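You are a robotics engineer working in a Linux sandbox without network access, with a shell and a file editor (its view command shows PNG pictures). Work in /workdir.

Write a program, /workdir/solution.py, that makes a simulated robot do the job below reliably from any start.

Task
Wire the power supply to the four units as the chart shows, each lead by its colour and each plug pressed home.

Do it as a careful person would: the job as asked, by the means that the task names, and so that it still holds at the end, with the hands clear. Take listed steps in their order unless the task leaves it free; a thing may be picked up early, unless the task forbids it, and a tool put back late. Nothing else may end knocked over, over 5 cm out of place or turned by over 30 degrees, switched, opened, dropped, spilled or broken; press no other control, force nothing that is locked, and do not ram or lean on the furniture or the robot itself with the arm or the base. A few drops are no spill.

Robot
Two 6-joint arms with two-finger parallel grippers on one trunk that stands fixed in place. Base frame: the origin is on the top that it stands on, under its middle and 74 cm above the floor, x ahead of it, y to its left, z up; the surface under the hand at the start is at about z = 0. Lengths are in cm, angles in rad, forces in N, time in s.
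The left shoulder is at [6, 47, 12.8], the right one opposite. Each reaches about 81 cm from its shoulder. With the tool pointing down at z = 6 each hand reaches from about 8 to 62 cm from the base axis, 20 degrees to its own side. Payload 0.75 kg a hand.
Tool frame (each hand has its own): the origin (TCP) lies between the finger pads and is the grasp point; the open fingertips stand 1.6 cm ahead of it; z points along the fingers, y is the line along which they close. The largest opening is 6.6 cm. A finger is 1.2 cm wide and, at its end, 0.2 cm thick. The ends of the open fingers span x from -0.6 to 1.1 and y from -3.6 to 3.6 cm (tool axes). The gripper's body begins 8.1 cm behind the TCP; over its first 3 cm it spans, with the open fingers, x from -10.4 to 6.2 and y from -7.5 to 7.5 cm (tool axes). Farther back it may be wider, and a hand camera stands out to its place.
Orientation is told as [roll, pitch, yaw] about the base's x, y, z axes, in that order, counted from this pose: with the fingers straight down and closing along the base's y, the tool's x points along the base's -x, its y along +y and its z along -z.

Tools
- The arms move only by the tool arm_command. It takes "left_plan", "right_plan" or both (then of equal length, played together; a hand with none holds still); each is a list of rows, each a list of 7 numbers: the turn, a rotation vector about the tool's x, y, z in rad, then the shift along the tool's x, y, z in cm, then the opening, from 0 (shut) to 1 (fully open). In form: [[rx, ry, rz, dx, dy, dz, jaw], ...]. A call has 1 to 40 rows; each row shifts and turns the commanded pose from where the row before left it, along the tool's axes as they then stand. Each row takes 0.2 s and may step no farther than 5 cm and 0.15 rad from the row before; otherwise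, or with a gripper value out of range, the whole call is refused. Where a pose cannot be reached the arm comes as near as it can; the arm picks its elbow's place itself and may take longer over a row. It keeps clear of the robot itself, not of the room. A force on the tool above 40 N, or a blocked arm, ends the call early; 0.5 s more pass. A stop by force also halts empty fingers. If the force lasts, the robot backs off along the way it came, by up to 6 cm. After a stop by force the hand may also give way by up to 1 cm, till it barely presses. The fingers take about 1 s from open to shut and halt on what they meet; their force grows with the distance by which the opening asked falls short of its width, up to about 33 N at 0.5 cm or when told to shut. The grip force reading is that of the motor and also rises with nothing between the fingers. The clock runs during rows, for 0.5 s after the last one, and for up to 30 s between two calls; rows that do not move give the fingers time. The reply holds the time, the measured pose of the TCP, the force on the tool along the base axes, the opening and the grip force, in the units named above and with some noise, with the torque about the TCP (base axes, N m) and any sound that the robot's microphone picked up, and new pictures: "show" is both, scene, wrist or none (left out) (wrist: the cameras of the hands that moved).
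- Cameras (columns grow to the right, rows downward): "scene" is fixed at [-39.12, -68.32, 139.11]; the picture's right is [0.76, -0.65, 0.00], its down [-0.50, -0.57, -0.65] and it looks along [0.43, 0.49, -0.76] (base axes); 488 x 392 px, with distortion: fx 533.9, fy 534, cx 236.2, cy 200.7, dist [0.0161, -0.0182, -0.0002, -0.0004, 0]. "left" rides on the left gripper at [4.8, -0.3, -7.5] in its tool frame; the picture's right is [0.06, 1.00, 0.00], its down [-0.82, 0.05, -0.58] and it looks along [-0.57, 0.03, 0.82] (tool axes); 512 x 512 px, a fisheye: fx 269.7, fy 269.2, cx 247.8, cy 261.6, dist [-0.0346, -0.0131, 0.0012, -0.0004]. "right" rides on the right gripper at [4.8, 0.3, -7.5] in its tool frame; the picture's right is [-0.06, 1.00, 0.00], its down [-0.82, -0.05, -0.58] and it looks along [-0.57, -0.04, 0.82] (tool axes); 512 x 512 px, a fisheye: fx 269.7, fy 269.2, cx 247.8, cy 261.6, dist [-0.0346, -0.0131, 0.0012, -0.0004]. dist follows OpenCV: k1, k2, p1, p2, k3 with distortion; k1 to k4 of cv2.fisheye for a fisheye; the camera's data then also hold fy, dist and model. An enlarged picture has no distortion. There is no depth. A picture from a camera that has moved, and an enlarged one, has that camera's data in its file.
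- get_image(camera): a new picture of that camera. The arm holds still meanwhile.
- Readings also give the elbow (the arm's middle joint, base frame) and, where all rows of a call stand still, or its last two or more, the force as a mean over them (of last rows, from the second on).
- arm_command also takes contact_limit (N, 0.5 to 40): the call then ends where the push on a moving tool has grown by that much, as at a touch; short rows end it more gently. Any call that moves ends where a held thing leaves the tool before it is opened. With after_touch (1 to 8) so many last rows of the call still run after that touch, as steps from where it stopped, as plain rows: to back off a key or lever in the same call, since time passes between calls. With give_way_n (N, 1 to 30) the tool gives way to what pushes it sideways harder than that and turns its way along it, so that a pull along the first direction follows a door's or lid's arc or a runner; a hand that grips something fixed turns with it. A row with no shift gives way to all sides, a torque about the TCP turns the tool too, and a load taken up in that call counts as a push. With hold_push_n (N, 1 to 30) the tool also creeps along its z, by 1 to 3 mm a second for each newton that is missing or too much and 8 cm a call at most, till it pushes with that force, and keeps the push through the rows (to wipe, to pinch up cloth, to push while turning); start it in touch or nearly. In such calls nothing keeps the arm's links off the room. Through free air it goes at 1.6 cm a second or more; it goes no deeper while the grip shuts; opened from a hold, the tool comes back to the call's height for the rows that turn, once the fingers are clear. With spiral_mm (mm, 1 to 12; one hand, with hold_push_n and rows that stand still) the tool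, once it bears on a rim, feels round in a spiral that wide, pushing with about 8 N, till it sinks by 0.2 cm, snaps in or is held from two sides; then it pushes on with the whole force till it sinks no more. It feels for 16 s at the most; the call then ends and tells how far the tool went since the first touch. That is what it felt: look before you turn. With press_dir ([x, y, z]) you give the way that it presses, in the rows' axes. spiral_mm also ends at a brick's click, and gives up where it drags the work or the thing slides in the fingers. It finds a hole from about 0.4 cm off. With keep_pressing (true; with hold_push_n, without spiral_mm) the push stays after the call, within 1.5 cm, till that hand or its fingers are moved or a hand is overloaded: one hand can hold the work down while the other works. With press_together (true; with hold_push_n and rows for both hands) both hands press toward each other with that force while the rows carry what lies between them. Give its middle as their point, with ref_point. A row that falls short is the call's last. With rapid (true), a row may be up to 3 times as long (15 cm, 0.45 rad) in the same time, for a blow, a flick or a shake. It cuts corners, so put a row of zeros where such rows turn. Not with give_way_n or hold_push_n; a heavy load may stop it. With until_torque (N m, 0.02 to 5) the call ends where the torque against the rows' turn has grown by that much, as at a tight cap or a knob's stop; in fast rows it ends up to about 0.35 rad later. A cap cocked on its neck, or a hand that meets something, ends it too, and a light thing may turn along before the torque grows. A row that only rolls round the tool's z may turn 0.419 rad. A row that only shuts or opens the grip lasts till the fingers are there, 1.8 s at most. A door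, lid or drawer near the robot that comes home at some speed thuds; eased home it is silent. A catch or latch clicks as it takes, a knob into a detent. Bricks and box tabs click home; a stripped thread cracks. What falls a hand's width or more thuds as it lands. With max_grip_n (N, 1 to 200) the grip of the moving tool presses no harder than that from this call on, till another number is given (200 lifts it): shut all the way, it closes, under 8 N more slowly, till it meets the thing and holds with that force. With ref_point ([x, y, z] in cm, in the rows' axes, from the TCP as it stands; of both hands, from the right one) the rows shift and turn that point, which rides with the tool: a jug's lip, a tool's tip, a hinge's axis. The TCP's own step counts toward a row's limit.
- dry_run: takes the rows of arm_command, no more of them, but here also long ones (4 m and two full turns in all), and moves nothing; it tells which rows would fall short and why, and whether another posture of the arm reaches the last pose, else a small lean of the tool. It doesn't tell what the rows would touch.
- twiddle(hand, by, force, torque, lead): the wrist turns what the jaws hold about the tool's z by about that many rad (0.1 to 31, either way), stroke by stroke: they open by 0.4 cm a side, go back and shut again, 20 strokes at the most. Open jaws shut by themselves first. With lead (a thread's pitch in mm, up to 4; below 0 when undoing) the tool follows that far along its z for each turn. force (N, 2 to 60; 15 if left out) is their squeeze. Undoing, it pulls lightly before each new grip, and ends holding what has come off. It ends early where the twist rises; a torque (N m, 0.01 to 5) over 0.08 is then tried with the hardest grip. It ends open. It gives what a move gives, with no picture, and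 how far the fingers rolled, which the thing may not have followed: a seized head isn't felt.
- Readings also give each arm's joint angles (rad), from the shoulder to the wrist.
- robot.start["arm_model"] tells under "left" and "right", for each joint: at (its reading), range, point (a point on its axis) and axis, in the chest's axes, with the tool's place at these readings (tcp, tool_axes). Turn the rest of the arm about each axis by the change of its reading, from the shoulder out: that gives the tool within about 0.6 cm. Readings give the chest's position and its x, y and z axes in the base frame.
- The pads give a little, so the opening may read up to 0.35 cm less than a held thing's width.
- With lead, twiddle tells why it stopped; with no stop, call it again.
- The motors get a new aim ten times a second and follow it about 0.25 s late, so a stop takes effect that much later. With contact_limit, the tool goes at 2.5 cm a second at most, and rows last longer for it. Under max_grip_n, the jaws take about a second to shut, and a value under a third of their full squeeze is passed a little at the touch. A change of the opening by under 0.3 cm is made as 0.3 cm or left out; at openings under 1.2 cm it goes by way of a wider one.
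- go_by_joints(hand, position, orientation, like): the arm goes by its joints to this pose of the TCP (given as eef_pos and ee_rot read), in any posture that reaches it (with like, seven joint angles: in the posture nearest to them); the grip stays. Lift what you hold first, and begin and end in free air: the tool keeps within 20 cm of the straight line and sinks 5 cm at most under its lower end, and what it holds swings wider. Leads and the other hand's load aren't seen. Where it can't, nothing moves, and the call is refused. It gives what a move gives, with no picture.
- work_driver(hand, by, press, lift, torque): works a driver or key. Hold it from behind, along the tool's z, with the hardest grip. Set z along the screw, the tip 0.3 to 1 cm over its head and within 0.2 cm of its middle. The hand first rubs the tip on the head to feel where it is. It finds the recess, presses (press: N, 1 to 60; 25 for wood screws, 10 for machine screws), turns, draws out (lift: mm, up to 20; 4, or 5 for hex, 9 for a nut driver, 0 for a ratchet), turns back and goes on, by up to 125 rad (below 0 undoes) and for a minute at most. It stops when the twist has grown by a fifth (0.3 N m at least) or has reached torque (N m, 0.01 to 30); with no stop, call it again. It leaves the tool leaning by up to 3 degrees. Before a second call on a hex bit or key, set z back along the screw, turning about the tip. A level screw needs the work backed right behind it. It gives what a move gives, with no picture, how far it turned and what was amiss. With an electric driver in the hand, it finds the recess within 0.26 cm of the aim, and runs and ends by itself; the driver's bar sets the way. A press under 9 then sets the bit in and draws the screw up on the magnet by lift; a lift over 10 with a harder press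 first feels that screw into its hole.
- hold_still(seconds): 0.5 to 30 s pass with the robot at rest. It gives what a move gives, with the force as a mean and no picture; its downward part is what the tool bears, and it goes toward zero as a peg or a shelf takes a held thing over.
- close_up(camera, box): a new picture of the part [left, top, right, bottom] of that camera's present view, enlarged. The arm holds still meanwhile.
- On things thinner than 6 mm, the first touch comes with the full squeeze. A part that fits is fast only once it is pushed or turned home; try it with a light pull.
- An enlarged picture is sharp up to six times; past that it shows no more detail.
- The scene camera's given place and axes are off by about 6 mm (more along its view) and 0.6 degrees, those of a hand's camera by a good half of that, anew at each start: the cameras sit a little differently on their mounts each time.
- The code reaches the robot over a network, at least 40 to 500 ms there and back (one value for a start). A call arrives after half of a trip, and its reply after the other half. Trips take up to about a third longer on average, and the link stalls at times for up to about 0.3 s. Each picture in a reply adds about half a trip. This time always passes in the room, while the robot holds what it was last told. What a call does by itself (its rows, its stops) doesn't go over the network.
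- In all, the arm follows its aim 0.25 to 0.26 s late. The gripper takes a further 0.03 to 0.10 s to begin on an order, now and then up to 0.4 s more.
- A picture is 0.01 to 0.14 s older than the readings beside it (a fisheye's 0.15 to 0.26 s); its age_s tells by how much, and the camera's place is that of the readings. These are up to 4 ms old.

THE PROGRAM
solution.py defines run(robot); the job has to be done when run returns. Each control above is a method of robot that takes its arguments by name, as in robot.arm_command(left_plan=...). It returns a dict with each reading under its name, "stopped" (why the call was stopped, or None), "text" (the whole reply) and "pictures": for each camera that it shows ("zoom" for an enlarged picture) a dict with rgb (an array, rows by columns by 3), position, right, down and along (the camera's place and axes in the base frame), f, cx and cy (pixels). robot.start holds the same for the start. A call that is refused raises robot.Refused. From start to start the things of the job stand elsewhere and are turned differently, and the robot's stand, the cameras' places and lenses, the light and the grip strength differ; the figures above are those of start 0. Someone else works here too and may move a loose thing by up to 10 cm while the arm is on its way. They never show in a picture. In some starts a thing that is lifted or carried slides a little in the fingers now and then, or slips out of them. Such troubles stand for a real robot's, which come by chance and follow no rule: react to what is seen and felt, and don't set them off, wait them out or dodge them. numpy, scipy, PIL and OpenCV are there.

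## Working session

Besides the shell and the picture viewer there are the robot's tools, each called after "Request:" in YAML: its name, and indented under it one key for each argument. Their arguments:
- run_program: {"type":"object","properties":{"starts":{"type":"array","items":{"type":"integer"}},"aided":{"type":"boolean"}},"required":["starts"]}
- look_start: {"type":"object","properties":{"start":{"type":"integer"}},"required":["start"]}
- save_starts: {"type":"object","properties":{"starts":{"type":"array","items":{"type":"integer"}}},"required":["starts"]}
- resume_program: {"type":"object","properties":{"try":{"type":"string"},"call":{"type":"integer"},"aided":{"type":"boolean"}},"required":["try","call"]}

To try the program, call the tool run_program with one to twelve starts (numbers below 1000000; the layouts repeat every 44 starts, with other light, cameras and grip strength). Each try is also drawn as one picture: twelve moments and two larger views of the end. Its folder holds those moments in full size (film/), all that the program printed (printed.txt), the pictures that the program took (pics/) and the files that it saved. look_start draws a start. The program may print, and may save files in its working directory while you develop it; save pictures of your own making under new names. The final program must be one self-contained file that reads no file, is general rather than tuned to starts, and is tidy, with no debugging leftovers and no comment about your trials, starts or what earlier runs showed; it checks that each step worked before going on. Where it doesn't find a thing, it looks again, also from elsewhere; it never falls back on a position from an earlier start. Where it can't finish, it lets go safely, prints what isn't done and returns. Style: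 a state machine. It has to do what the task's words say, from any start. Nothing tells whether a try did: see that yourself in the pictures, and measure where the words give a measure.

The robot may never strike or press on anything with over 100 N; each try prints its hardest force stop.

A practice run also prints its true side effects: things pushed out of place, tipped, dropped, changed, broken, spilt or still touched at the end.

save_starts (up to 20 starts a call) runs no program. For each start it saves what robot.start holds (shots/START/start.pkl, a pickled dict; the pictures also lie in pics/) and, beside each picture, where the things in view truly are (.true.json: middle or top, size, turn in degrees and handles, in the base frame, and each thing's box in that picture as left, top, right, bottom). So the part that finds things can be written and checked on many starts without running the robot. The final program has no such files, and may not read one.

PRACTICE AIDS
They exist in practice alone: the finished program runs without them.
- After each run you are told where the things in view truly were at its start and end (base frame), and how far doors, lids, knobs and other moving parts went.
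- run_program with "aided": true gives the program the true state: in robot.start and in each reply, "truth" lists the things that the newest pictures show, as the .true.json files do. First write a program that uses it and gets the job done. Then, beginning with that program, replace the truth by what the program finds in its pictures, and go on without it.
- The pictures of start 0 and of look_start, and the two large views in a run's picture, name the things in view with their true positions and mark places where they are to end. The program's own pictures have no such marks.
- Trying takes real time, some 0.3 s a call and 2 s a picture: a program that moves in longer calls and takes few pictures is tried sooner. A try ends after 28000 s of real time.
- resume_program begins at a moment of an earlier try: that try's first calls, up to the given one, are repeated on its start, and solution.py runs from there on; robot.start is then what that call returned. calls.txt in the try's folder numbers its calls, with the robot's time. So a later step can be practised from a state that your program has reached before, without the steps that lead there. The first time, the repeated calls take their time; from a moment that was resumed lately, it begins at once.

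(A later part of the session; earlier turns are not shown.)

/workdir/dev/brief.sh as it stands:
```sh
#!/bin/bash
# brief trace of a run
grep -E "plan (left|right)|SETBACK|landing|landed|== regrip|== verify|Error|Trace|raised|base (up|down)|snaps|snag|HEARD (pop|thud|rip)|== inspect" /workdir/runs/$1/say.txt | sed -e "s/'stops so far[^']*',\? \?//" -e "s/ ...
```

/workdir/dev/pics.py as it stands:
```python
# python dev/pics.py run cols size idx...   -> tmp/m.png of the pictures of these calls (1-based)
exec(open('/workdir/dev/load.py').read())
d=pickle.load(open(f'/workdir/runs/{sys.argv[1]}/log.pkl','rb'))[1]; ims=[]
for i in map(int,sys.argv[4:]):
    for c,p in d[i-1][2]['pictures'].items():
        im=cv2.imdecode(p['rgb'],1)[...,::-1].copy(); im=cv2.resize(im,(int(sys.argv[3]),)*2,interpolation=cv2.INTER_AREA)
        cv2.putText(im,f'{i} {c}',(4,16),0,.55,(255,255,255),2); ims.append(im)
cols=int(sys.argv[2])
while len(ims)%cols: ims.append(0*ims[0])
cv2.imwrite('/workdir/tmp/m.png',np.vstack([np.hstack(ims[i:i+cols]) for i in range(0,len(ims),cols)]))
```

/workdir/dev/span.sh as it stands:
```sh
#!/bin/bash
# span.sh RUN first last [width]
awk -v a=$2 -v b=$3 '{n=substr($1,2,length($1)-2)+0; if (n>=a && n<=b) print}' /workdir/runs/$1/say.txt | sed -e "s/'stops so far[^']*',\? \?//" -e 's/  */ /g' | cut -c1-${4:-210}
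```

```bash
cd /workdir && cat src/70_arm.py; grep -n "HOME_DEPTH *[,=]" src/*.py | head -3
```

```text
# ---------------------------------------------------------------- moving an arm

SNAG_FORCE, HEAVIEST = 7.0, 37.0


class Setback(Exception):
    """A step did not come off as planned."""


class Snag(Setback):
    """Something has held the hand back on its way."""


def reading_of(reply, side):
    R = Rotation.from_euler("xyz", reply[side + "_ee_rot"]).as_matrix() @ FINGERS_DOWN
    return Pose(R, reply[side + "_eef_pos"])


def row_between(start, end, jaw):
    step = start.inverse() @ end
    return [float(value) for value in (*rotvec_of(step.R), *step.p, jaw)]


class Arm:
    """Moves one arm to true poses. aim is the commanded pose, which the soft joints trail."""

    def __init__(self, cell, side):
        self.cell, self.side = cell, side
        self.kinematics = cell.calibration.kinematics[side]
        self.aim, self.aim_is_sure = self.reading(), True
        self.jaw = min(1.0, self.opening() / FULL_OPENING)
        self.held, self.sinking = None, False

    @property
    def other(self):
        return self.cell.arms[SIDES[1 - SIDES.index(self.side)]]

    @property
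    def planner(self):
        return Planner(self.cell.room.beside(self.other.kinematics, self.other.tool()), self.kinematics)

    def reading(self):
        return reading_of(self.cell.reply, self.side)

    def joints(self):
        return np.array(self.cell.reply[self.side + "_joint angles"])[JOINTS]

    def opening(self):
        return self.cell.reply[self.side + "_opening"]

    def force(self):
        """The force on the tool, friction included."""
        return np.array(self.cell.reply[self.side + "_contact_force"])

    def push(self):
        return self.force()[2]

    def tool(self):
        return self.cell.calibration.tool(self.side, self.reading(), self.joints())

    def plug(self):
        return self.held.moved(self.tool())

    def _aim_for(self, pose):
        q = self.kinematics.solve(pose.R, pose.p)[0] - self.cell.calibration.offsets(self.side)
        return self.kinematics.forward(q)[0]

    def _command(self, rows, **options):
        """Plays the rows. A stop takes the commanded poses of both arms back to where the tools are."""
        reply = self.cell.reply = self.cell.call("arm_command", **{self.side + "_plan": rows}, **options)
        self.jaw = rows[-1][6]
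        if reply["stopped"] or "out of reach" in reply["text"]:
            for arm in self.cell.arms.values():
                arm.aim, arm.aim_is_sure = arm.reading(), False
            raise (Snag if reply["stopped"] else Setback)(f"the {self.side} arm was stopped")

    def _follow(self, aims, opening=None, stride=4.0, rest=0, **options):
        """Commands the aims in turn, in rows of at most stride that ease in and out."""
        jaw = self.jaw if opening is None else opening / FULL_OPENING
        aims = [self.aim] + aims
        offsets = np.array([a.offset_to(b) for a, b in zip(aims, aims[1:])])
        lengths = np.maximum(norm(offsets[:, :3], axis=1) / stride, norm(offsets[:, 3:], axis=1) / 0.14) + 1e-6
        marks = np.r_[0, np.cumsum(lengths)]
        pace = np.ones(int(marks[-1]) + 1) if marks[-1] < 2 else np.r_[0.5, np.ones(int(marks[-1])), 0.5]
        steps = [self.aim]
        for mark in np.cumsum(pace) / pace.sum() * marks[-1]:
            k = min(np.searchsorted(marks, mark) - 1, len(lengths) - 1)
            steps.append(aims[k].nudged(offsets[k] * (mark - marks[k]) / lengths[k]))
        steps += [steps[-1]] * rest
        for first in range(0, len(steps) - 1, 40):
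            part = steps[first:first + 41]
            self.aim = part[-1]
            self._command([row_between(a, b, jaw) for a, b in zip(part, part[1:])], **options)

    def nudge(self, shift, spin=(0, 0, 0), stride=1.0, **options):
        """Shifts and turns the commanded pose (base axes)."""
        self._follow([self.aim.nudged(np.r_[shift, spin])], stride=stride, **options)

    def feel(self, shift):
        """Shifts slowly, stopping where something holds the hand back; returns whether it got through."""
        friction_to_come = self.kinematics.drag(self.joints(), unit(shift)) + self.force() @ unit(shift)
        try:
            self.nudge(shift, stride=2.0, contact_limit=SNAG_FORCE + float(np.clip(friction_to_come, 0, 28)))
        except Setback:
            return False
        return True

    def slip_out(self, caught=False):
        """Lifts the empty hand out from among the cords; where it catches in one, it moves aside first."""
        blocked = []
        for attempt in range(caught, 8):
            if attempt:
                self.cell.strained = True
                moment = np.array(self.cell.reply[self.side + "_moment"])
                for step in self.planner.sidesteps(self.tool(), self.opening(), moment, blocked)[:1]:
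                    blocked += [] if self.feel(step) else [step]
            rise = self.planner.way_up(self.tool(), self.opening(), 6.0 if attempt else 0.0)
            if norm(rise) < 1 or self.feel(rise):
                return

    def swing(self, spin, point):
        """Turns the hand about that point (tool frame)."""
        hinge, turns = self.aim(point), [turn(share * spin) for share in (0.25, 0.5, 0.75, 1.0)]
        self._follow([Pose(R, hinge - R @ hinge) @ self.aim for R in turns], stride=0.5)

    def steer(self, pose, gain=1.0, stride=1.5):
        """Moves the commanded pose by what the tool still lacks of pose."""
        offset = gain * self.tool().offset_to(pose)
        self.nudge(offset[:3], offset[3:], stride=stride)

    def glide(self, poses, opening=None, stride=3.0, rest=0):
        """Goes straight from pose to pose, without regard to the room."""
        self._follow([self._aim_for(pose) for pose in poses], opening, stride, rest)

    def way_to(self, pose, opening=0.0, **limits):
        return self.planner.route(self.tool(), pose, max(opening, self.opening()), self.held, **limits)

    def travel(self, pose, opening=None, stride=4.0, rest=0, way=None, **limits):
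        """Goes to pose by a free way. If the held plug's cord catches, the hand goes back the way it came."""
        way = way or self.way_to(pose, opening or 0.0, **limits)
        if way is None:
            raise Setback(f"the {self.side} arm has no free way")
        self._regain_aim()
        try:
            self.glide(way, opening, stride, rest)
            if norm((self.tool().p - pose.p) * [1, 1, 0.4]) > 1.8:
                raise Snag(f"the {self.side} arm is held back")
        except Snag:
            if self.held is None:
                self.slip_out(caught=True)
            else:
                got_to = np.argmin([norm(self.tool().offset_to(step) * [1, 1, 1, 15, 15, 15]) for step in way])
                self.glide(way[got_to::-1], stride=2.5)
            raise

    def grip(self, opening):
        self._command([[0.0] * 6 + [opening / FULL_OPENING]])

    def let_go(self):
        self.held = None
        with suppress(Setback):
            self.relax()
        self.grip(PINCH_OPENING)
        try:
            self.nudge(self.planner.retreat(self.tool()), stride=2.0)
        except Setback:
            self.relax()
        self.slip_out()

    def holds(self, thinnest=0.1, thickest=FULL_OPENING):
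        return self.jaw == 0 and thinnest < self.opening() < thickest

    def holds_plug(self):
        return self.holds(0.95, 1.35)

    def reckoning(self, view):
        """Takes places as the view shows them to where the arm's own readings put them."""
        return self.tool() @ self.cell.calibration.mount(self.side) @ view.pose.inverse()

    def relax(self):
        """Takes the commanded pose back to where the tool is, so that it no longer presses."""
        if not self.aim_is_sure:
            try:
                self._command([[0.0] * 3 + (-0.15 * UP @ self.tool().R).tolist() + [self.jaw]] * 4, contact_limit=0.5)
            except Setback:
                return
        self._follow([self.reading()], stride=0.5)

    def lean(self, more, offset):
        """Presses down by so many newtons more while the commanded pose also moves by offset."""
        step, height = offset + self.kinematics.give(self.joints(), -more * UP), self.tool().p[2]
        self.nudge(step[:3], step[3:], stride=0.5)
        self.sinking = self.tool().p[2] < height - 0.05

    def bear_down(self, over, force, lowest):
        """Presses down with that force, kept plumb over that pose, unless the tool sinks to the height lowest."""
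        for _ in range(5):
            lacking = force - self.push()
            if self.tool().p[2] < lowest or lacking < 2.0:
                return
            self.lean(min(lacking, 6.5), 0.8 * self.tool().offset_to(over) * [1, 1, 0, 1, 1, 1])

    def heave(self, goal):
        """Pulls up ever harder till the load follows, and then on to the height of goal; returns whether it got there.

        The load can pivot between the pads; the wrist follows the rest of its turn."""
        start, more, rise = self.tool(), 20.0, 0.0
        shift, spin = np.split(start.offset_to(goal), 2)
        spin -= (spin @ start.R[:, 1]) * start.R[:, 1]
        way = np.r_[shift + np.cross(spin, self.kinematics.hand * start.R[:, 2]), spin] / shift[2]
        for _ in range(20):
            before, aside = self.tool().p[2], self.force() * [1, 1, 0]
            self.lean(-more, rise * way + self.kinematics.give(self.joints(), 0.3 * aside * (norm(aside) > 8)))
            if self.tool().p[2] > goal.p[2] - 0.15 or self.push() < -HEAVIEST:
                break
            rise = np.clip(self.tool().p[2] - before, 0, min(0.3, goal.p[2] - self.tool().p[2]))
            more = 6.0 if self.tool().p[2] < start.p[2] + 0.15 else 4.0 - 10 * rise
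        return self.tool().p[2] > goal.p[2] - 0.3

    def _regain_aim(self):
        """Names the commanded pose outright where a stop has reset it or the wrist has flipped over."""
        read = self.reading()
        q = self.kinematics.solve(read.R, read.p)[0]
        if self.aim_is_sure and np.abs(q - self.joints()).max() < 0.5:
            return
        try:
            self.cell.reply = self.cell.call(
                "go_by_joints", hand=self.side, position=read.p.tolist(), like=np.insert(q, 2, 0.0).tolist(),
                orientation=Rotation.from_matrix(read.R @ FINGERS_DOWN).as_euler("xyz").tolist())
            self.aim, self.aim_is_sure = read, True
        except self.cell.robot.Refused:
            pass
src/40_plug.py:11:BODY_RADIUS, CORD_RADIUS, HOME_DEPTH = BODY[1, 1], CORD[0, 1], PIN_TIP - BODY_FRONT
```

```bash
cd /workdir && dev/brief.sh 050_start91 170; grep -n "seated BRUSH\|cord at mouth" runs/050_start91/say.txt | cut -c1-170 | head -70
```

```text
[44] plan left 52 cost 7.0 yellow [15.79 24.12 0.82] HEATER 
[58] landing [16.97 -3.12 0.64] cs -140 bearing -160
[59] landed TRUE [32.8, 2.6, 10.1] y-49 t3 [16.0, -3.3, 1.3] y95 t62
[81] plan left 52 cost 4.9 yellow [16.32 -3.3 1.04] C 
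[117] plan left 52 cost 7.0 blue [26.54 39.75 0.72] PUMP 
[131] landing [16.31 19.57 0.64] cs -150 bearing -170
[132] landed TRUE [12.9, 18.3, 1.3] y115 t61 [32.8, 22.3, 10.0] y-60 t2
[157] plan left 36 cost 6.2 blue [13.1 18.72 1.35] B 
[168] !! SETBACK pick the blue plug is not where it was []
[176] plan left 52 cost 8.4 blue [12.05 17.22 0.79] B 
[213] plan right 52 cost 15.0 green [ 24.06 -11.04 0.73] D 
[233] landing [29.34 -8.26 0.64] cs 110 bearing -140
[234] landed TRUE [30.1, -5.5, 1.4] y139 t55 [42.3, 2.6, 10.1] y-161 t2
[302] == inspect green t=424 wall=1246
[304] == regrip green t=424 wall=1249
[334] plan left 58 cost 4.3 green [30.45 -5.5 1.34] BRUSH 
[374] == inspect green t=508 wall=1521
[399] !! SETBACK free_cord the left arm was stopped ['stopped in row 2 (left hand): the force on the tool passed its limit at 40 N  measured one']
[403] == inspect green t=543 wall=1627
[430] == regrip green t=576 wall=1730
[459] == inspect green t=605 wall=1818
[485] == regrip green t=640 wall=1924
[514] == inspect green t=668 wall=2029
[524] == regrip green t=677 wall=2045
[555] == inspect green t=707 wall=2152
[564] plan left -90 cost 15.8 red [19.48 7.82 0.7 ] (array([ 6.61, 12.92, 0.64]), 150) 
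[585] plan left 44 cost 12.1 red [11.53 -1.11 0.65] LAMP 
[599] landing [15.99 9.33 0.64] cs -160 bearing 180
[600] landed TRUE [19.2, 6.3, 1.1] y-107 t65 [32.7, 9.4, 9.3] y-67 t2
[623] plan left 52 cost 5.2 red [19.25 6.21 1.02] A 
[662] == verify red t=853 wall=2544
[666] == verify red t=859 wall=2551
[667] wall 2558
369:[355]   cord at mouth 60 1
397:[377]   seated BRUSH [33.02 16.03  6.16] ax[ 0.01 -0.03 -1.  ] s0.96 gap 0.22 dist 25 TRUE [32.8, 15.9, 6.0] y70 t3 [42.3, 2.6, 6.0] y-167 t1
398:[377]   cord at mouth -150 1
400:[380]   seated BRUSH [32.93 15.98  6.1 ] ax[ 0.06 -0.01 -1.  ] s0.96 gap 0.16 dist 24 TRUE [32.8, 15.9, 6.0] y70 t3 [42.3, 2.6, 6.0] y-167 t1
401:[380]   cord at mouth -135 1
405:[384]   cord at mouth -135 2
425:[407]   seated BRUSH [33.22 15.91  6.3 ] ax[-0.05  0.02 -1.  ] s0.77 gap 0.36 dist 25 TRUE [33.0, 15.8, 6.0] y71 t3 [42.2, 2.6, 6.0] y-167 t1
426:[407]   cord at mouth -105 1
430:[411]   cord at mouth -135 2
448:[433]   seated BRUSH [33.03 15.88  6.07] ax[ 0.01  0.03 -1.  ] s0.85 gap 0.13 dist 18 TRUE [32.8, 15.8, 6.0] y70 t3 [42.2, 2.6, 6.0] y-167 t1
450:[436]   seated BRUSH [33.06 15.86  5.99] ax[-0.01  0.04 -1.  ] s0.85 gap 0.05 dist 15 TRUE [32.8, 15.8, 6.0] y70 t3 [42.2, 2.6, 6.0] y-167 t1
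452:[441]   seated BRUSH [33.02 15.89  6.02] ax[ 0.03  0.03 -1.  ] s0.85 gap 0.07 dist 11 TRUE [32.8, 15.8, 6.0] y70 t3 [42.2, 2.6, 6.0] y-167 t1
465:[454]   cord at mouth -45 1
474:[461]   seated BRUSH [32.83 16.14  6.27] ax[ 0.19 -0.1  -0.98] s0.87 gap 0.35 dist 16 TRUE [32.9, 15.9, 6.0] y69 t2 [42.2, 2.6, 6.0] y-168 t1
475:[461]   cord at mouth 150 1
479:[466]   cord at mouth -150 2
497:[488]   seated BRUSH [32.98 15.82  6.07] ax[ 0.01 -0.01 -1.  ] s0.92 gap 0.12 dist 18 TRUE [32.8, 15.9, 6.0] y65 t4 [42.2, 2.6, 6.0] y-168 t1
499:[491]   seated BRUSH [33.09 15.97  5.95] ax[-0.01  0.   -1.  ] s0.85 gap 0.01 dist 15 TRUE [32.8, 15.9, 6.0] y65 t4 [42.2, 2.6, 6.0] y-168 t1
501:[496]   seated BRUSH [33.05 15.93  5.97] ax[ 0.01  0.   -1.  ] s0.86 gap 0.02 dist 11 TRUE [32.9, 15.8, 6.0] y65 t2 [42.2, 2.6, 6.0] y-168 t1
514:[509]   cord at mouth -60 1
523:[516]   seated BRUSH [33.03 15.93  6.1 ] ax[ 0.02  0.01 -1.  ] s0.94 gap 0.16 dist 16 TRUE [33.0, 15.8, 6.0] y66 t3 [42.2, 2.6, 6.0] y-168 t1
524:[516]   cord at mouth 135 1
526:[520]   seated BRUSH [33.08 15.88  6.17] ax[-0.03  0.03 -1.  ] s0.89 gap 0.22 dist 25 TRUE [33.0, 15.8, 6.0] y66 t3 [42.2, 2.6, 6.0] y-168 t1
532:[527]   seated BRUSH [33.1  15.91  6.  ] ax[-0.05  0.03 -1.  ] s0.91 gap 0.05 dist 18 TRUE [33.0, 15.8, 6.0] y66 t3 [42.2, 2.6, 6.0] y-168 t1
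534:[530]   seated BRUSH [33.07 15.93  6.03] ax[-0.02  0.02 -1.  ] s0.85 gap 0.09 dist 15 TRUE [33.0, 15.8, 6.0] y66 t3 [42.2, 2.6, 6.0] y-168 t1
536:[535]   seated BRUSH [33.1  15.91  5.98] ax[-0.05  0.03 -1.  ] s0.85 gap 0.04 dist 11 TRUE [33.0, 15.8, 6.0] y66 t3 [42.2, 2.6, 6.0] y-168 t1
552:[550]   cord at mouth -60 1
561:[557]   seated BRUSH [33.05 15.93  5.96] ax[-0.01  0.   -1.  ] s0.92 gap 0.01 dist 16 TRUE [32.9, 15.8, 6.0] y65 t0 [42.2, 2.6, 6.0] y-168 t1
562:[557]   cord at mouth 135 1
564:[560]   seated BRUSH [33.01 15.9   6.31] ax[ 0.02  0.   -1.  ] s0.90 gap 0.36 dist 25 TRUE [32.9, 15.8, 6.0] y65 t0 [42.2, 2.6, 6.0] y-168 t1
```

```bash
cd /workdir && cat dev/zline.py dev/t_final.py; python dev/zline.py 050_start91 green | tail -12; python dev/zline.py 050_start95 yellow | tail -8; sed -n 1,22p src/40_plug.py
```

```text
# zline.py run colour : changes of the true heights of standing plugs
import pickle,sys
first,log=pickle.load(open(f'/workdir/runs/{sys.argv[1]}/log.pkl','rb')); last={}
for i,(n,kw,r) in enumerate(log):
    for t in r.get('truth',[]):
        if t['name']==sys.argv[2]+' plug' and 5.8<t['centre'][2]<6.6 and t['tilt']<15:
            k=round(t['centre'][0]/4),round(t['centre'][1]/4); v=(t['centre'][2],t.get('foot_top_z'))
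            if last.get(k)!=v: print(i+1,t['centre'],t['tilt'],t.get('foot_top_z')); last[k]=v
# mean true height of each plug after its release, and how the press ended
import pickle,sys,glob,re
import numpy as np
rows=[]
for d in sorted(sum((glob.glob(f'/workdir/runs/{a}*') for a in sys.argv[1:]),[])):
    first,log=pickle.load(open(d+'/log.pkl','rb'))
    lines=[re.match(r'\[(\d+)\] (.*)',l) for l in open(d+'/say.txt')]; lines=[(int(m[1]),m[2]) for m in lines if m]
    for k,(i,l) in enumerate(lines):
        if not l.startswith('== release'): continue
        colour=l.split()[2]; j=max(j for j in range(k) if lines[j][1].startswith('== press'))
        nud=[x for x in lines[j:k] if 'nudge' in x[1]]; snap=[x[0] for x in lines[j-8:k] if 'HEARD snap' in x[1]]
        r=log[i][2]; side='left' if 'left_plan' in log[i][1] else 'right'; at=np.array(r[side+'_eef_pos'])
        zs=[];ts=[]
        for n,kw,r in log[i+1:i+40]:
            for t in r.get('truth',[]):
                if t['name']==colour+' plug' and np.linalg.norm(np.array(t['centre'])-at)<4.5 and t['tilt']<15: zs.append((t['centre'][2]+sum(t['foot_top_z']))/3); ts.append(t['tilt'])
        if zs: rows.append((np.mean(zs),d[-9:],i,colour,side,len(nud),sum(x[0]>snap[0] for x in nud) if snap else None,np.mean(ts),re.sub(' +',' ',nud[-1][1].split('tip')[1]) if nud else ''))
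z=np.array([r[0] for r in rows]); print(len(z),np.histogram(z,[5.8,5.95,5.98,6.01,6.04,6.07,6.1,6.15,6.3,7])[0])
for r in sorted(rows,reverse=True):
    if 6.035<r[0]<6.16: print(f'{r[0]:.2f}',*r[1:7],f't{r[7]:.0f}',r[8])
478 [32.9, 15.8, 6.0] 2 [3.6, 8.3]
479 [32.9, 15.8, 6.0] 2 [3.6, 8.4]
484 [32.8, 15.9, 6.0] 4 [3.7, 8.4]
502 [32.9, 15.8, 6.0] 2 [3.6, 8.3]
506 [32.9, 15.8, 6.0] 0 [3.7, 8.3]
507 [33.0, 15.8, 6.0] 2 [3.6, 8.3]
512 [33.0, 15.8, 6.0] 3 [3.6, 8.4]
541 [32.9, 15.8, 6.0] 1 [3.6, 8.3]
542 [32.9, 15.8, 6.0] 0 [3.7, 8.3]
546 [32.9, 15.8, 6.0] 1 [3.6, 8.3]
547 [32.8, 15.9, 6.0] 3 [3.6, 8.4]
549 [32.9, 15.9, 6.0] 2 [3.7, 8.3]
138 [25.4, 10.1, 6.5] 1 [4.1, 8.8]
139 [25.4, 10.1, 6.4] 1 [4.0, 8.7]
140 [25.4, 10.1, 6.0] 2 [3.6, 8.3]
142 [25.4, 10.1, 6.0] 0 [3.7, 8.3]
187 [34.7, 17.0, 6.4] 2 [4.1, 8.8]
188 [34.7, 17.0, 6.1] 2 [3.8, 8.5]
189 [34.7, 17.0, 6.1] 2 [3.7, 8.4]


# ---------------------------------------------------------------- plugs

# The plug's profile: places along it, counted from its middle toward the pin, and radii.
PIN = np.array([(2.27, 0.157), (2.105, 0.272), (1.345, 0.272)])
BODY = np.array([(1.345, 0.562), (1.227, 0.639), (-1.106, 0.639), (-1.33, 0.528)])
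RELIEF = np.array([(-1.33, 0.392), (-2.27, 0.282)])
CORD = np.array([(-2.27, 0.18), (-3.2, 0.18)])
PIN_TIP, BODY_FRONT, BODY_REAR, RELIEF_END = PIN[0, 0], BODY[0, 0], BODY[-1, 0], RELIEF[-1, 0]
BODY_RADIUS, CORD_RADIUS, HOME_DEPTH = BODY[1, 1], CORD[0, 1], PIN_TIP - BODY_FRONT

# Balls that cover a plug's coloured parts and the start of its cord: places along it and radii.
PLUG_COVER = np.array([(0.85, 0.76), (0.3, 0.74), (-0.3, 0.74), (-0.85, 0.74), (-1.6, 0.5), (-2.1, 0.42), (-2.6, 0.32),
                       (-3.1, 0.32)])

# Where the outline is sampled: along the sides, and at angles (degrees) round each chamfered end.
SIDE_SAMPLES = np.array([(along, BODY_RADIUS) for along in np.linspace(-1.0, 1.1, 8)]
                        + [(along, np.interp(-along, -RELIEF[:, 0], RELIEF[:, 1])) for along in (-1.75, -2.1)]
                        + [(along, PIN[1, 1]) for along in (1.75, 1.95)])
END_SAMPLES = [(PIN[0], PIN[1], (15, 35, 55, 72, 85)), (BODY[0], BODY[1], (25, 45, 62, 80)),
               (BODY[3], BODY[2], (12, 25, 45, 62)), (RELIEF[1], RELIEF[1], (40,))]
```

```bash
cd /workdir && python dev/pics.py 050_start91 4 380 377 380 407 441 516 520 557 560
```

```text
(no output)
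```

View /workdir/tmp/m.png

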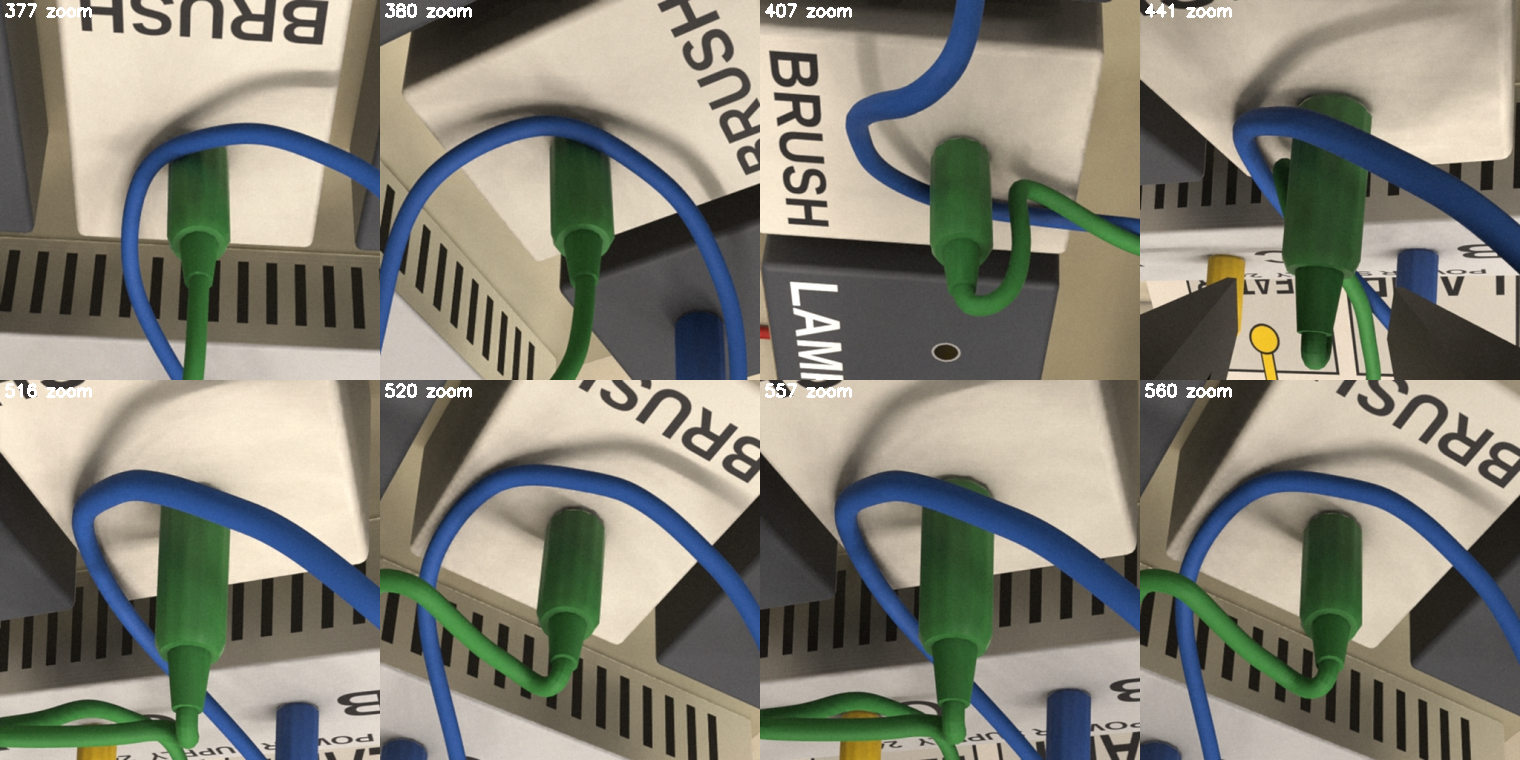

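```bash
cd /workdir && dev/span.sh 050_start95 176 196 190; python - <<'E'
import pickle
first,log=pickle.load(open('/workdir/runs/050_start95/log.pkl','rb'))
for i,(n,kw,r) in enumerate(log):
    if i>186 and (i<200 or i%25==0):
        for t in r.get('truth',[]):
            if t['name']=='yellow plug' and abs(t['centre'][1]-17)<1: print(i+1,t['centre'],t['tilt'],t.get('foot_top_z'))
E
```

```text
[177] look left marks 15 tool [34.69 17.94 8.82] resid [ 0.06 -0.12 0.08]
[178] held [-0.03 -0.01 1.07] ax[ 0.87 -0.01 0.49] s0.97 change 0.02 world [34.21 17.13 8.33] ax[ 0. -0. -1.] s0.97 tip [ 0.01 -0.01 1.39] TRUE [34.8, 16.8, 8.2] y20 t1 [25.4, 10.1, 6.0] y-9
[179] nudge [-0.01 0. -0.52] tip [ 0.03 -0.04 0.94] F [-9.6 3. 1.2] 1.15
[180] nudge [-0.02 0.03 -0.4 ] tip [ 0.03 -0.09 0.76] F [-3.6 1.3 4.2] 1.15
[181] nudge [-0.02 0.07 -0.38] tip [ 0.18 -0.18 0.49] F [-0.3 1.1 4.1] 1.15
[182] nudge [-0.13 0.14 -0.18] tip [ 0.08 -0.08 0.34] F [ 2.1 -0.4 3.2] 1.15
[183] nudge [-0.06 0.06 -0.1 ] tip [ 0.13 -0.01 0.28] F [ 2.5 -0.8 4.5] 1.15
[184] nudge [-0.1 0. -0.06] tip [ 0.12 -0. 0.26] F [ 2.2 -0.2 4.4] 1.15
[184] bear 13.0 [34.68 17.95 7.43]
[185] nudge [-0.19 0.17 -0.61] tip [-0.09 0.2 -0.16] F [ 2.7 -0.4 5.1] 1.15
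[186] nudge [-0.05 0.04 -0.6 ] tip [-0.09 0.21 -0.44] F [ 0.1 -0.3 8.1] 1.15
[187] nudge [-0.01 -0.01 -0.45] tip [-0.05 0.21 -0.67] F [-3.8 0.6 11.3] 1.15
[187] pecked 0.67
[187] == press yellow t=280 wall=637
[187] bear 23.0 [34.68 17.95 7.43]
[188] HEARD snap
[188] nudge [-0.08 0.04 -0.6 ] tip [-0.07 0.14 -1.19] F [-3.9 1.6 11.8] 1.15
[189] nudge [-0.07 0.09 -0.6 ] tip [-0.08 0.15 -1.25] F [-10.2 5.8 20.5] 1.15
[190] relax [] [34.61 18.07 6.21] [1.1 1.5 8.7]
[190] == release yellow t=283 wall=651
[191] relax [] [34.61 18.07 6.21] [1. 1.2 7.6]
[192] grip 2.6 2.64 [34.61 18.06 6.22]
[193] == choose_lead yellow t=286 wall=660
[193] == find_plugs blue t=286 wall=660
[195] look left marks 12 tool [34.54 57. 11.49] resid [ 0.04 0.19 -0.04]
188 [34.7, 17.0, 6.1] 2 [3.8, 8.5]
189 [34.7, 17.0, 6.1] 2 [3.7, 8.4]
190 [34.7, 17.0, 6.1] 2 [3.7, 8.4]
191 [34.7, 17.0, 6.1] 2 [3.7, 8.4]
192 [34.7, 17.0, 6.1] 2 [3.7, 8.4]
193 [34.7, 17.0, 6.1] 2 [3.7, 8.4]
194 [34.7, 17.0, 6.1] 2 [3.7, 8.4]
195 [34.7, 17.0, 6.1] 2 [3.7, 8.4]
196 [34.7, 17.0, 6.1] 2 [3.7, 8.4]
197 [34.7, 17.0, 6.1] 2 [3.7, 8.4]
198 [34.7, 17.0, 6.1] 2 [3.7, 8.4]
199 [34.7, 17.0, 6.1] 2 [3.7, 8.4]
200 [34.7, 17.0, 6.1] 2 [3.7, 8.4]
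201 [34.7, 17.0, 6.1] 2 [3.7, 8.4]
226 [34.7, 17.0, 6.1] 2 [3.7, 8.4]
251 [34.7, 16.9, 6.1] 1 [3.7, 8.4]
276 [34.7, 16.9, 6.1] 1 [3.7, 8.4]
301 [34.7, 16.9, 6.1] 1 [3.7, 8.4]
326 [34.7, 16.9, 6.1] 1 [3.7, 8.4]
351 [34.7, 16.9, 6.1] 1 [3.7, 8.4]
376 [34.7, 16.9, 6.1] 1 [3.7, 8.4]
401 [34.6, 16.9, 6.1] 1 [3.7, 8.4]
426 [34.6, 16.9, 6.1] 1 [3.7, 8.4]
451 [34.6, 16.9, 6.1] 2 [3.7, 8.4]
501 [34.6, 16.9, 6.1] 2 [3.7, 8.4]
526 [34.6, 16.9, 6.1] 2 [3.7, 8.4]
551 [34.6, 17.0, 6.1] 2 [3.7, 8.4]
```

```bash
cd /workdir && python dev/t_final.py 047_ 044_ 043_ 042_; sed -e 's/if 6.035<r\[0\]<6.16/if 1/' dev/t_final.py > tmp/tf.py; python tmp/tf.py 050_ | cut -c1-110
```

```text
217 [  0  29 162   8   1   1   0  13   1]
6.16 4_start54 458 green right 3 None t3  [-0.05 -0.08 -0.65] F [-1. -6.4 24.3] 1.17
6.09 7_start88 293 green right 6 1 t3  [-0.11 -0.02 -1.15] F [-11.1 -15.7 32.2] 1.16
6.07 7_start69 554 green right 5 2 t2  [-0.2 -0.05 -0.87] F [ 5.9 8.7 27.1] 0.61
106 [ 0 14 84  2  1  0  1  3  1]
6.38 0_start96 548 red left 6 None t4  [ 0.06 0.14 -1.26] F [ 5.3 4.2 24.6] 1.16
6.30 0_start72 552 red right 5 None t3  [ 0.03 0.04 -0.79] F [ 0.8 -8.1 30.5] 1.15
6.26 0_start91 298 green right 3 None t3  [-0.12 -0.13 -0.49] F [ -9.6 -11.3 26.5] 1.16
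6.24 0_start93 344 blue left 9 None t3  [-0.03 0.07 -0.89] F [-5. 1.2 34.9] 1.18
6.15 0_start97 190 blue left 7 None t2  [-0.03 0.05 -1.46] F [-10.4 1.5 28.9] 1.15
6.07 0_start95 190 yellow left 2 1 t2  [-0.08 0.15 -1.25] F [-10.2 5.8 20.5] 1.15
6.02 0_start91 455 green left 7 None t3  [ 0.03 -0.08 -0.95] F [ 10.5 -10.4 25.8] 0.61
6.02 0_start93 121 red right 3 1 t3  [ 0.01 0.01 -0.96] F [ 3.8 -0.6 25.1] 1.18
6.01 0_start93 163 red left 4 1 t3  [ 0.04 0.05 -0.91] F [-0.7 1.8 23.3] 1.18
6.01 0_start96 223 blue left 5 4 t2  [-0.03 -0.02 -1.02] F [-0.3 -2.5 22. ] 1.14
6.01 0_start95 387 green right 4 1 t2  [ 0.08 -0.06 -0.9 ] F [-7.9 -9.4 23.5] 1.15
6.00 0_start95 338 blue left 4 1 t3  [-0.07 0.06 -0.94] F [ 4.6 0.5 23.3] 1.15
6.00 _start151 372 blue left 4 1 t0  [ 0. -0. -0.99] F [ 3.2 -0.2 24.8] 1.13
6.00 _start151 336 blue left 3 2 t0  [-0.11 -0.05 -0.96] F [ 4.5 -2.6 22.5] 1.15
6.00 _start151 272 yellow left 3 1 t1  [-0.07 0.01 -0.98] F [ 3.2 -2.1 24.5] 1.18
6.00 _start151 177 red left 6 4 t0  [-0.02 0.02 -1.33] F [-9.7 -2.6 26.2] 1.16
6.00 _start151 127 red right 2 1 t1  [-0. -0.04 -0.87] F [-4.3 -4.3 22.5] 1.16
6.00 _start104 415 red left 7 1 t4  [ 0. 0.08 -0.98] F [-18.3 3.4 29.2] 1.16
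6.00 _start104 146 blue left 3 1 t0  [-0.06 -0.02 -0.95] F [ 3.3 -0.2 25.3] 1.13
6.00 _start104 106 yellow right 3 1 t1  [-0.07 0.02 -0.94] F [-1.9 -3.4 24.8] 1.16
6.00 _start103 554 red left 6 4 t2  [ 0.01 -0.04 -0.98] F [-11.3 -0.8 30.6] 1.15
6.00 _start103 489 red right 4 4 t0  [-0.01 0.06 -1.24] F [ -4.8 -12.8 25.8] 1.15
6.00 _start103 275 green left 3 2 t1  [-0.05 -0. -0.93] F [ 5.7 -0.9 24.2] 1.15
6.00 _start103 176 blue left 3 2 t0  [-0.01 -0.02 -0.9 ] F [ 0. -0.5 23.7] 1.15
6.00 _start103 139 blue left 2 1 t0  [-0.16 0. -0.87] F [-0.8 1.3 22.4] 1.15
6.00 _start103 101 yellow left 2 1 t0  [-0.02 0.11 -1.26] F [-1.5 1.7 20.4] 1.12
6.00 _start103 69 yellow left 2 1 t0  [-0.05 -0.02 -0.88] F [ 0.6 -4. 21.9] 1.15
6.00 _start101 447 green right 4 2 t0  [-0.11 0.01 -1.4 ] F [ -4.7 -17.2 24.9] 1.16
6.00 _start101 392 green right 4 3 t0  [-0.03 -0.03 -1.37] F [ 1. -0.6 26.2] 1.16
6.00 _start101 340 blue left 4 1 t0  [-0.03 0.02 -0.95] F [-9.1 13.9 26.9] 1.16
6.00 _start101 297 blue left 4 3 t0  [-0.05 -0.03 -1.31] F [ 1.8 -0.1 23.4] 1.16
6.00 _start101 258 yellow left 4 1 t1  [-0.04 0.01 -0.93] F [ 2.8 3.4 26.6] 1.16
6.00 _start101 162 red left 3 1 t0  [-0.06 -0.03 -0.95] F [ 7.5 -3.4 24.3] 1.16
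6.00 _start101 124 red right 3 2 t0  [-0.04 0.01 -1.01] F [-4.9 -7.2 25.6] 1.13
6.00 0_start97 649 red left 5 4 t0  [ 0.08 0.05 -1.23] F [ 7.9 -1.3 24.6] 1.15
6.00 0_start97 593 red left 5 4 t0  [-0.08 0.01 -1.35] F [ 1.4 6.7 23.4] 1.15
6.00 0_start97 293 green left 3 1 t1  [-0.01 -0.03 -0.89] F [ 2. -3.9 23.1] 1.12
6.00 0_start97 252 blue left 4 3 t0  [ 0.06 0.06 -1.04] F [-3.4 -0.7 24.6] 1.15
6.00 0_start97 127 yellow left 3 1 t0  [ 0.01 0.07 -0.94] F [ 4.1 -3.7 21.8] 1.15
6.00 0_start97 88 yellow left 4 3 t0  [ 0.03 0.04 -1.29] F [-1.3 0.7 23.6] 1.14
6.00 0_start96 600 red left 8 1 t3  [-0.13 0.2 -0.9 ] F [ 8.6 -10. 24.8] 0.58
6.00 0_start96 405 green left 5 3 t0  [-0.1 -0.02 -1.35] F [-6.7 0.3 27.9] 1.17
6.00 0_start96 366 green right 3 1 t0  [-0. -0.03 -1.09] F [-13.1 -14.3 22.2] 1.12
6.00 0_start96 118 yellow left 4 1 t0  [ 0.04 0. -1.3 ] F [ 3.2 -7.3 21.1] 1.17
6.00 0_start95 565 red left 3 0 t1  [-0.07 0.11 -1.34] F [-11.2 3.8 20.8] 1.15
6.00 0_start95 501 red left 5 4 t2  [-0.2 0.06 -1.19] F [11.7 -9. 20.3] 1.15
6.00 0_start95 430 green left 5 2 t0  [-0.05 -0. -0.88] F [ 3.6 -5.3 28.1] 1.02
6.00 0_start95 145 yellow left 5 4 t0  [ 0.04 0.01 -1.14] F [-9.1 6.1 27.3] 1.15
6.00 0_start94 385 red left 5 1 t0  [ 0.02 -0.01 -0.94] F [ 8.4 2.3 23.9] 1.17
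6.00 0_start94 345 red left 3 2 t0  [ 0.07 0.03 -0.95] F [ 5.7 -3. 24.4] 1.17
6.00 0_start94 245 green left 3 1 t0  [ 0.02 -0. -1.04] F [ 3.8 -1.8 22.6] 1.12
6.00 0_start94 184 blue left 3 2 t1  [ 0.01 0.05 -0.98] F [-1.2 2. 23. ] 1.17
6.00 0_start94 142 blue left 4 1 t0  [-0.08 0.02 -0.96] F [ 3.5 2.2 26.5] 1.17
6.00 0_start94 104 yellow left 3 1 t0  [-0.02 0.01 -1. ] F [ 4.9 -1. 23. ] 1.17
6.00 0_start94 64 yellow left 3 2 t0  [ 0.05 -0.03 -0.98] F [ 7.5 -7. 23.1] 1.14
6.00 0_start93 509 green left 3 1 t3  [-0.13 0.09 -0.88] F [-1.1 4.1 26.2] 1.18
6.00 0_start93 409 green right 2 1 t0  [ 0. -0.05 -0.95] F [-2.3 -2.9 21.5] 1.18
6.00 0_start93 372 blue left 7 1 t0  [ 0.17 0.23 -0.86] F [-7.6 3.6 24. ] 0.56
6.00 0_start93 280 blue left 3 1 t0  [-0.08 0.02 -0.95] F [-1.9 0.7 23.9] 1.15
6.00 0_start93 201 yellow left 3 2 t3  [ 0.01 -0.04 -0.95] F [ 4. -3.1 23.6] 1.15
6.00 0_start91 659 red left 3 1 t0  [ 0.02 0.04 -0.87] F [-1. -2.1 25.2] 1.16
6.00 0_start91 551 green left 10 None t0  [-0.14 0.1 -0.99] F [-0.7 3.1 32.8] 0.62
6.00 0_start91 371 green left 6 2 t3  [-0.18 0.05 -0.89] F [ 20.4 -18.4 13.2] 1.16
6.00 0_start91 150 blue left 6 4 t0  [ 0.02 -0.01 -0.98] F [-12.4 2.1 30.3] 1.15
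6.00 0_start91 110 yellow left 6 4 t0  [-0.02 0.04 -1.09] F [-2.8 -1.2 29.7] 1.16
6.00 0_start91 74 yellow left 4 3 t0  [ 0.02 0.06 -1.29] F [-10. 9.2 25.4] 1.14
6.00 0_start89 483 red left 6 4 t0  [-0.02 -0.01 -0.9 ] F [-1. -9.1 30. ] 1.15
6.00 0_start89 437 red left 3 1 t1  [-0.04 -0.04 -0.87] F [ 4.1 -4.8 24.9] 1.15
6.00 0_start89 372 green right 5 3 t0  [-0.12 0. -1.53] F [-11. -12.7 26.5] 1.15
6.00 0_start89 331 green left 3 1 t0  [ 0.11 0.04 -0.96] F [ 9.7 -4.3 26. ] 1.15
6.00 0_start89 255 blue left 5 4 t0  [-0.02 0.13 -1.26] F [-3.1 -5.6 23.8] 1.15
6.00 0_start89 196 blue left 6 4 t0  [-0.03 0.01 -0.95] F [ 3. 9.1 28.9] 1.15
6.00 0_start89 76 yellow left 5 5 t0  [-0.01 0.01 -1.03] F [-9.5 7.8 27.9] 1.15
6.00 0_start72 603 red left 4 2 t2  [-0.02 -0.03 -0.87] F [-3.5 -3.5 23.8] 0.53
6.00 0_start72 294 blue left 10 None t3  [ 0.17 0.06 -0.84] F [-0.6 3.6 34.9] 0.59
6.00 0_start72 248 green right 2 1 t0  [-0.05 -0.08 -0.93] F [ -4.6 -10.2 22.4] 1.15
6.00 0_start72 211 blue left 3 1 t0  [ 0.01 0.02 -0.96] F [ 0.6 1.7 24. ] 1.15
6.00 0_start72 166 blue left 3 2 t0  [-0.1 -0. -0.95] F [ 2.5 1.1 29.9] 1.15
6.00 0_start72 114 yellow left 3 2 t0  [-0.03 0.1 -0.9 ] F [-7.3 7.3 26.5] 1.15
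6.00 0_start94 278 green left 2 1 t1  [-0.09 0.01 -0.92] F [-6.9 12.8 22.6] 1.17
6.00 0_start91 204 blue left 4 1 t1  [-0.07 0.05 -0.89] F [-0.3 -7. 25.2] 1.16
6.00 0_start72 484 green left 2 1 t2  [-0.05 0.07 -0.9 ] F [-0.8 -2.3 23.7] 1.15
6.00 0_start91 510 green left 7 None t2  [-0. -0.05 -0.98] F [ 7.4 -7.3 28.9] 0.61
6.00 _start103 451 green right 2 1 t1  [-0.06 -0. -0.92] F [-11.5 -10.2 23.6] 1.15
5.99 0_start91 615 red left 3 2 t1  [-0.01 0.02 -0.91] F [ 6.9 -5.3 25.2] 1.14
5.99 0_start95 235 blue left 7 5 t0  [-0.21 -0.06 -0.96] F [14.7 -4.2 23.5] 1.15
5.99 0_start97 215 blue left 4 1 t1  [-0.08 -0. -0.93] F [-2.1 7.9 24.1] 0.58
5.99 0_start89 154 yellow left 2 1 t1  [-0.06 0.1 -0.87] F [-3.9 2.1 25. ] 1.15
5.99 _start104 336 red right 3 2 t1  [-0.03 0.04 -0.87] F [ 0. 6.5 23.8] 1.16
5.99 _start151 236 yellow right 4 1 t1  [ 0.01 -0.08 -1.42] F [ -7.3 -10.1 23.4] 1.16
5.98 _start104 72 yellow left 2 1 t1  [-0.01 0.02 -0.86] F [-0.6 -1. 22.3] 1.13
5.98 _start151 438 green right 3 1 t1  [ 0.02 -0.08 -0.95] F [-10.1 -8.1 23.9] 1.16
5.98 0_start96 501 red left 3 1 t2  [ 0.06 0.05 -0.92] F [ 0.9 -2.8 23.5] 1.16
5.97 _start104 246 green right 3 1 t1  [-0.01 -0.04 -0.87] F [-3.4 -1.4 22.9] 1.16
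5.97 0_start96 323 blue left 3 1 t1  [-0.01 0.01 -0.98] F [ 1.2 -3. 23.1] 1.16
5.97 _start104 292 green right 3 1 t1  [-0.02 0.01 -0.89] F [-2.8 -6.4 25.7] 1.13
5.97 0_start91 326 green right 6 1 t1  [ 0.01 -0.11 -0.9 ] F [-13.8 -12.3 25.9] 0.61
5.97 _start101 220 yellow right 2 2 t1  [-0.01 -0.05 -0.91] F [ 3. 1.6 23. ] 1.16
5.97 _start104 186 blue left 4 1 t1  [ 0. -0.02 -0.91] F [12.5 -3. 26.4] 1.16
5.97 0_start97 500 green right 4 2 t1  [-0.09 -0.02 -0.88] F [-13.5 -18. 28.2] 1.15
5.97 0_start97 406 green left 8 None t2  [-0.06 -0.11 -1.04] F [ 8.4 -6.2 28.6] 0.6
5.97 0_start96 161 yellow right 3 1 t1  [ 0.04 -0.08 -0.88] F [-6.7 -8.5 23.6] 1.16
5.97 0_start93 241 yellow left 3 1 t1  [-0.01 0.04 -0.91] F [ 5.6 -4.3 23.7] 1.15
5.97 0_start72 654 red left 3 2 t2  [ 0. 0.06 -0.88] F [-5.5 0.1 23.5] 1.15
5.97 0_start72 68 yellow left 2 1 t2  [-0.02 -0.03 -0.94] F [ 7. -5.1 21.9] 1.15
5.97 _start151 485 green left 3 2 t2  [-0.12 0.02 -0.93] F [-1.9 3. 26.3] 1.15
```

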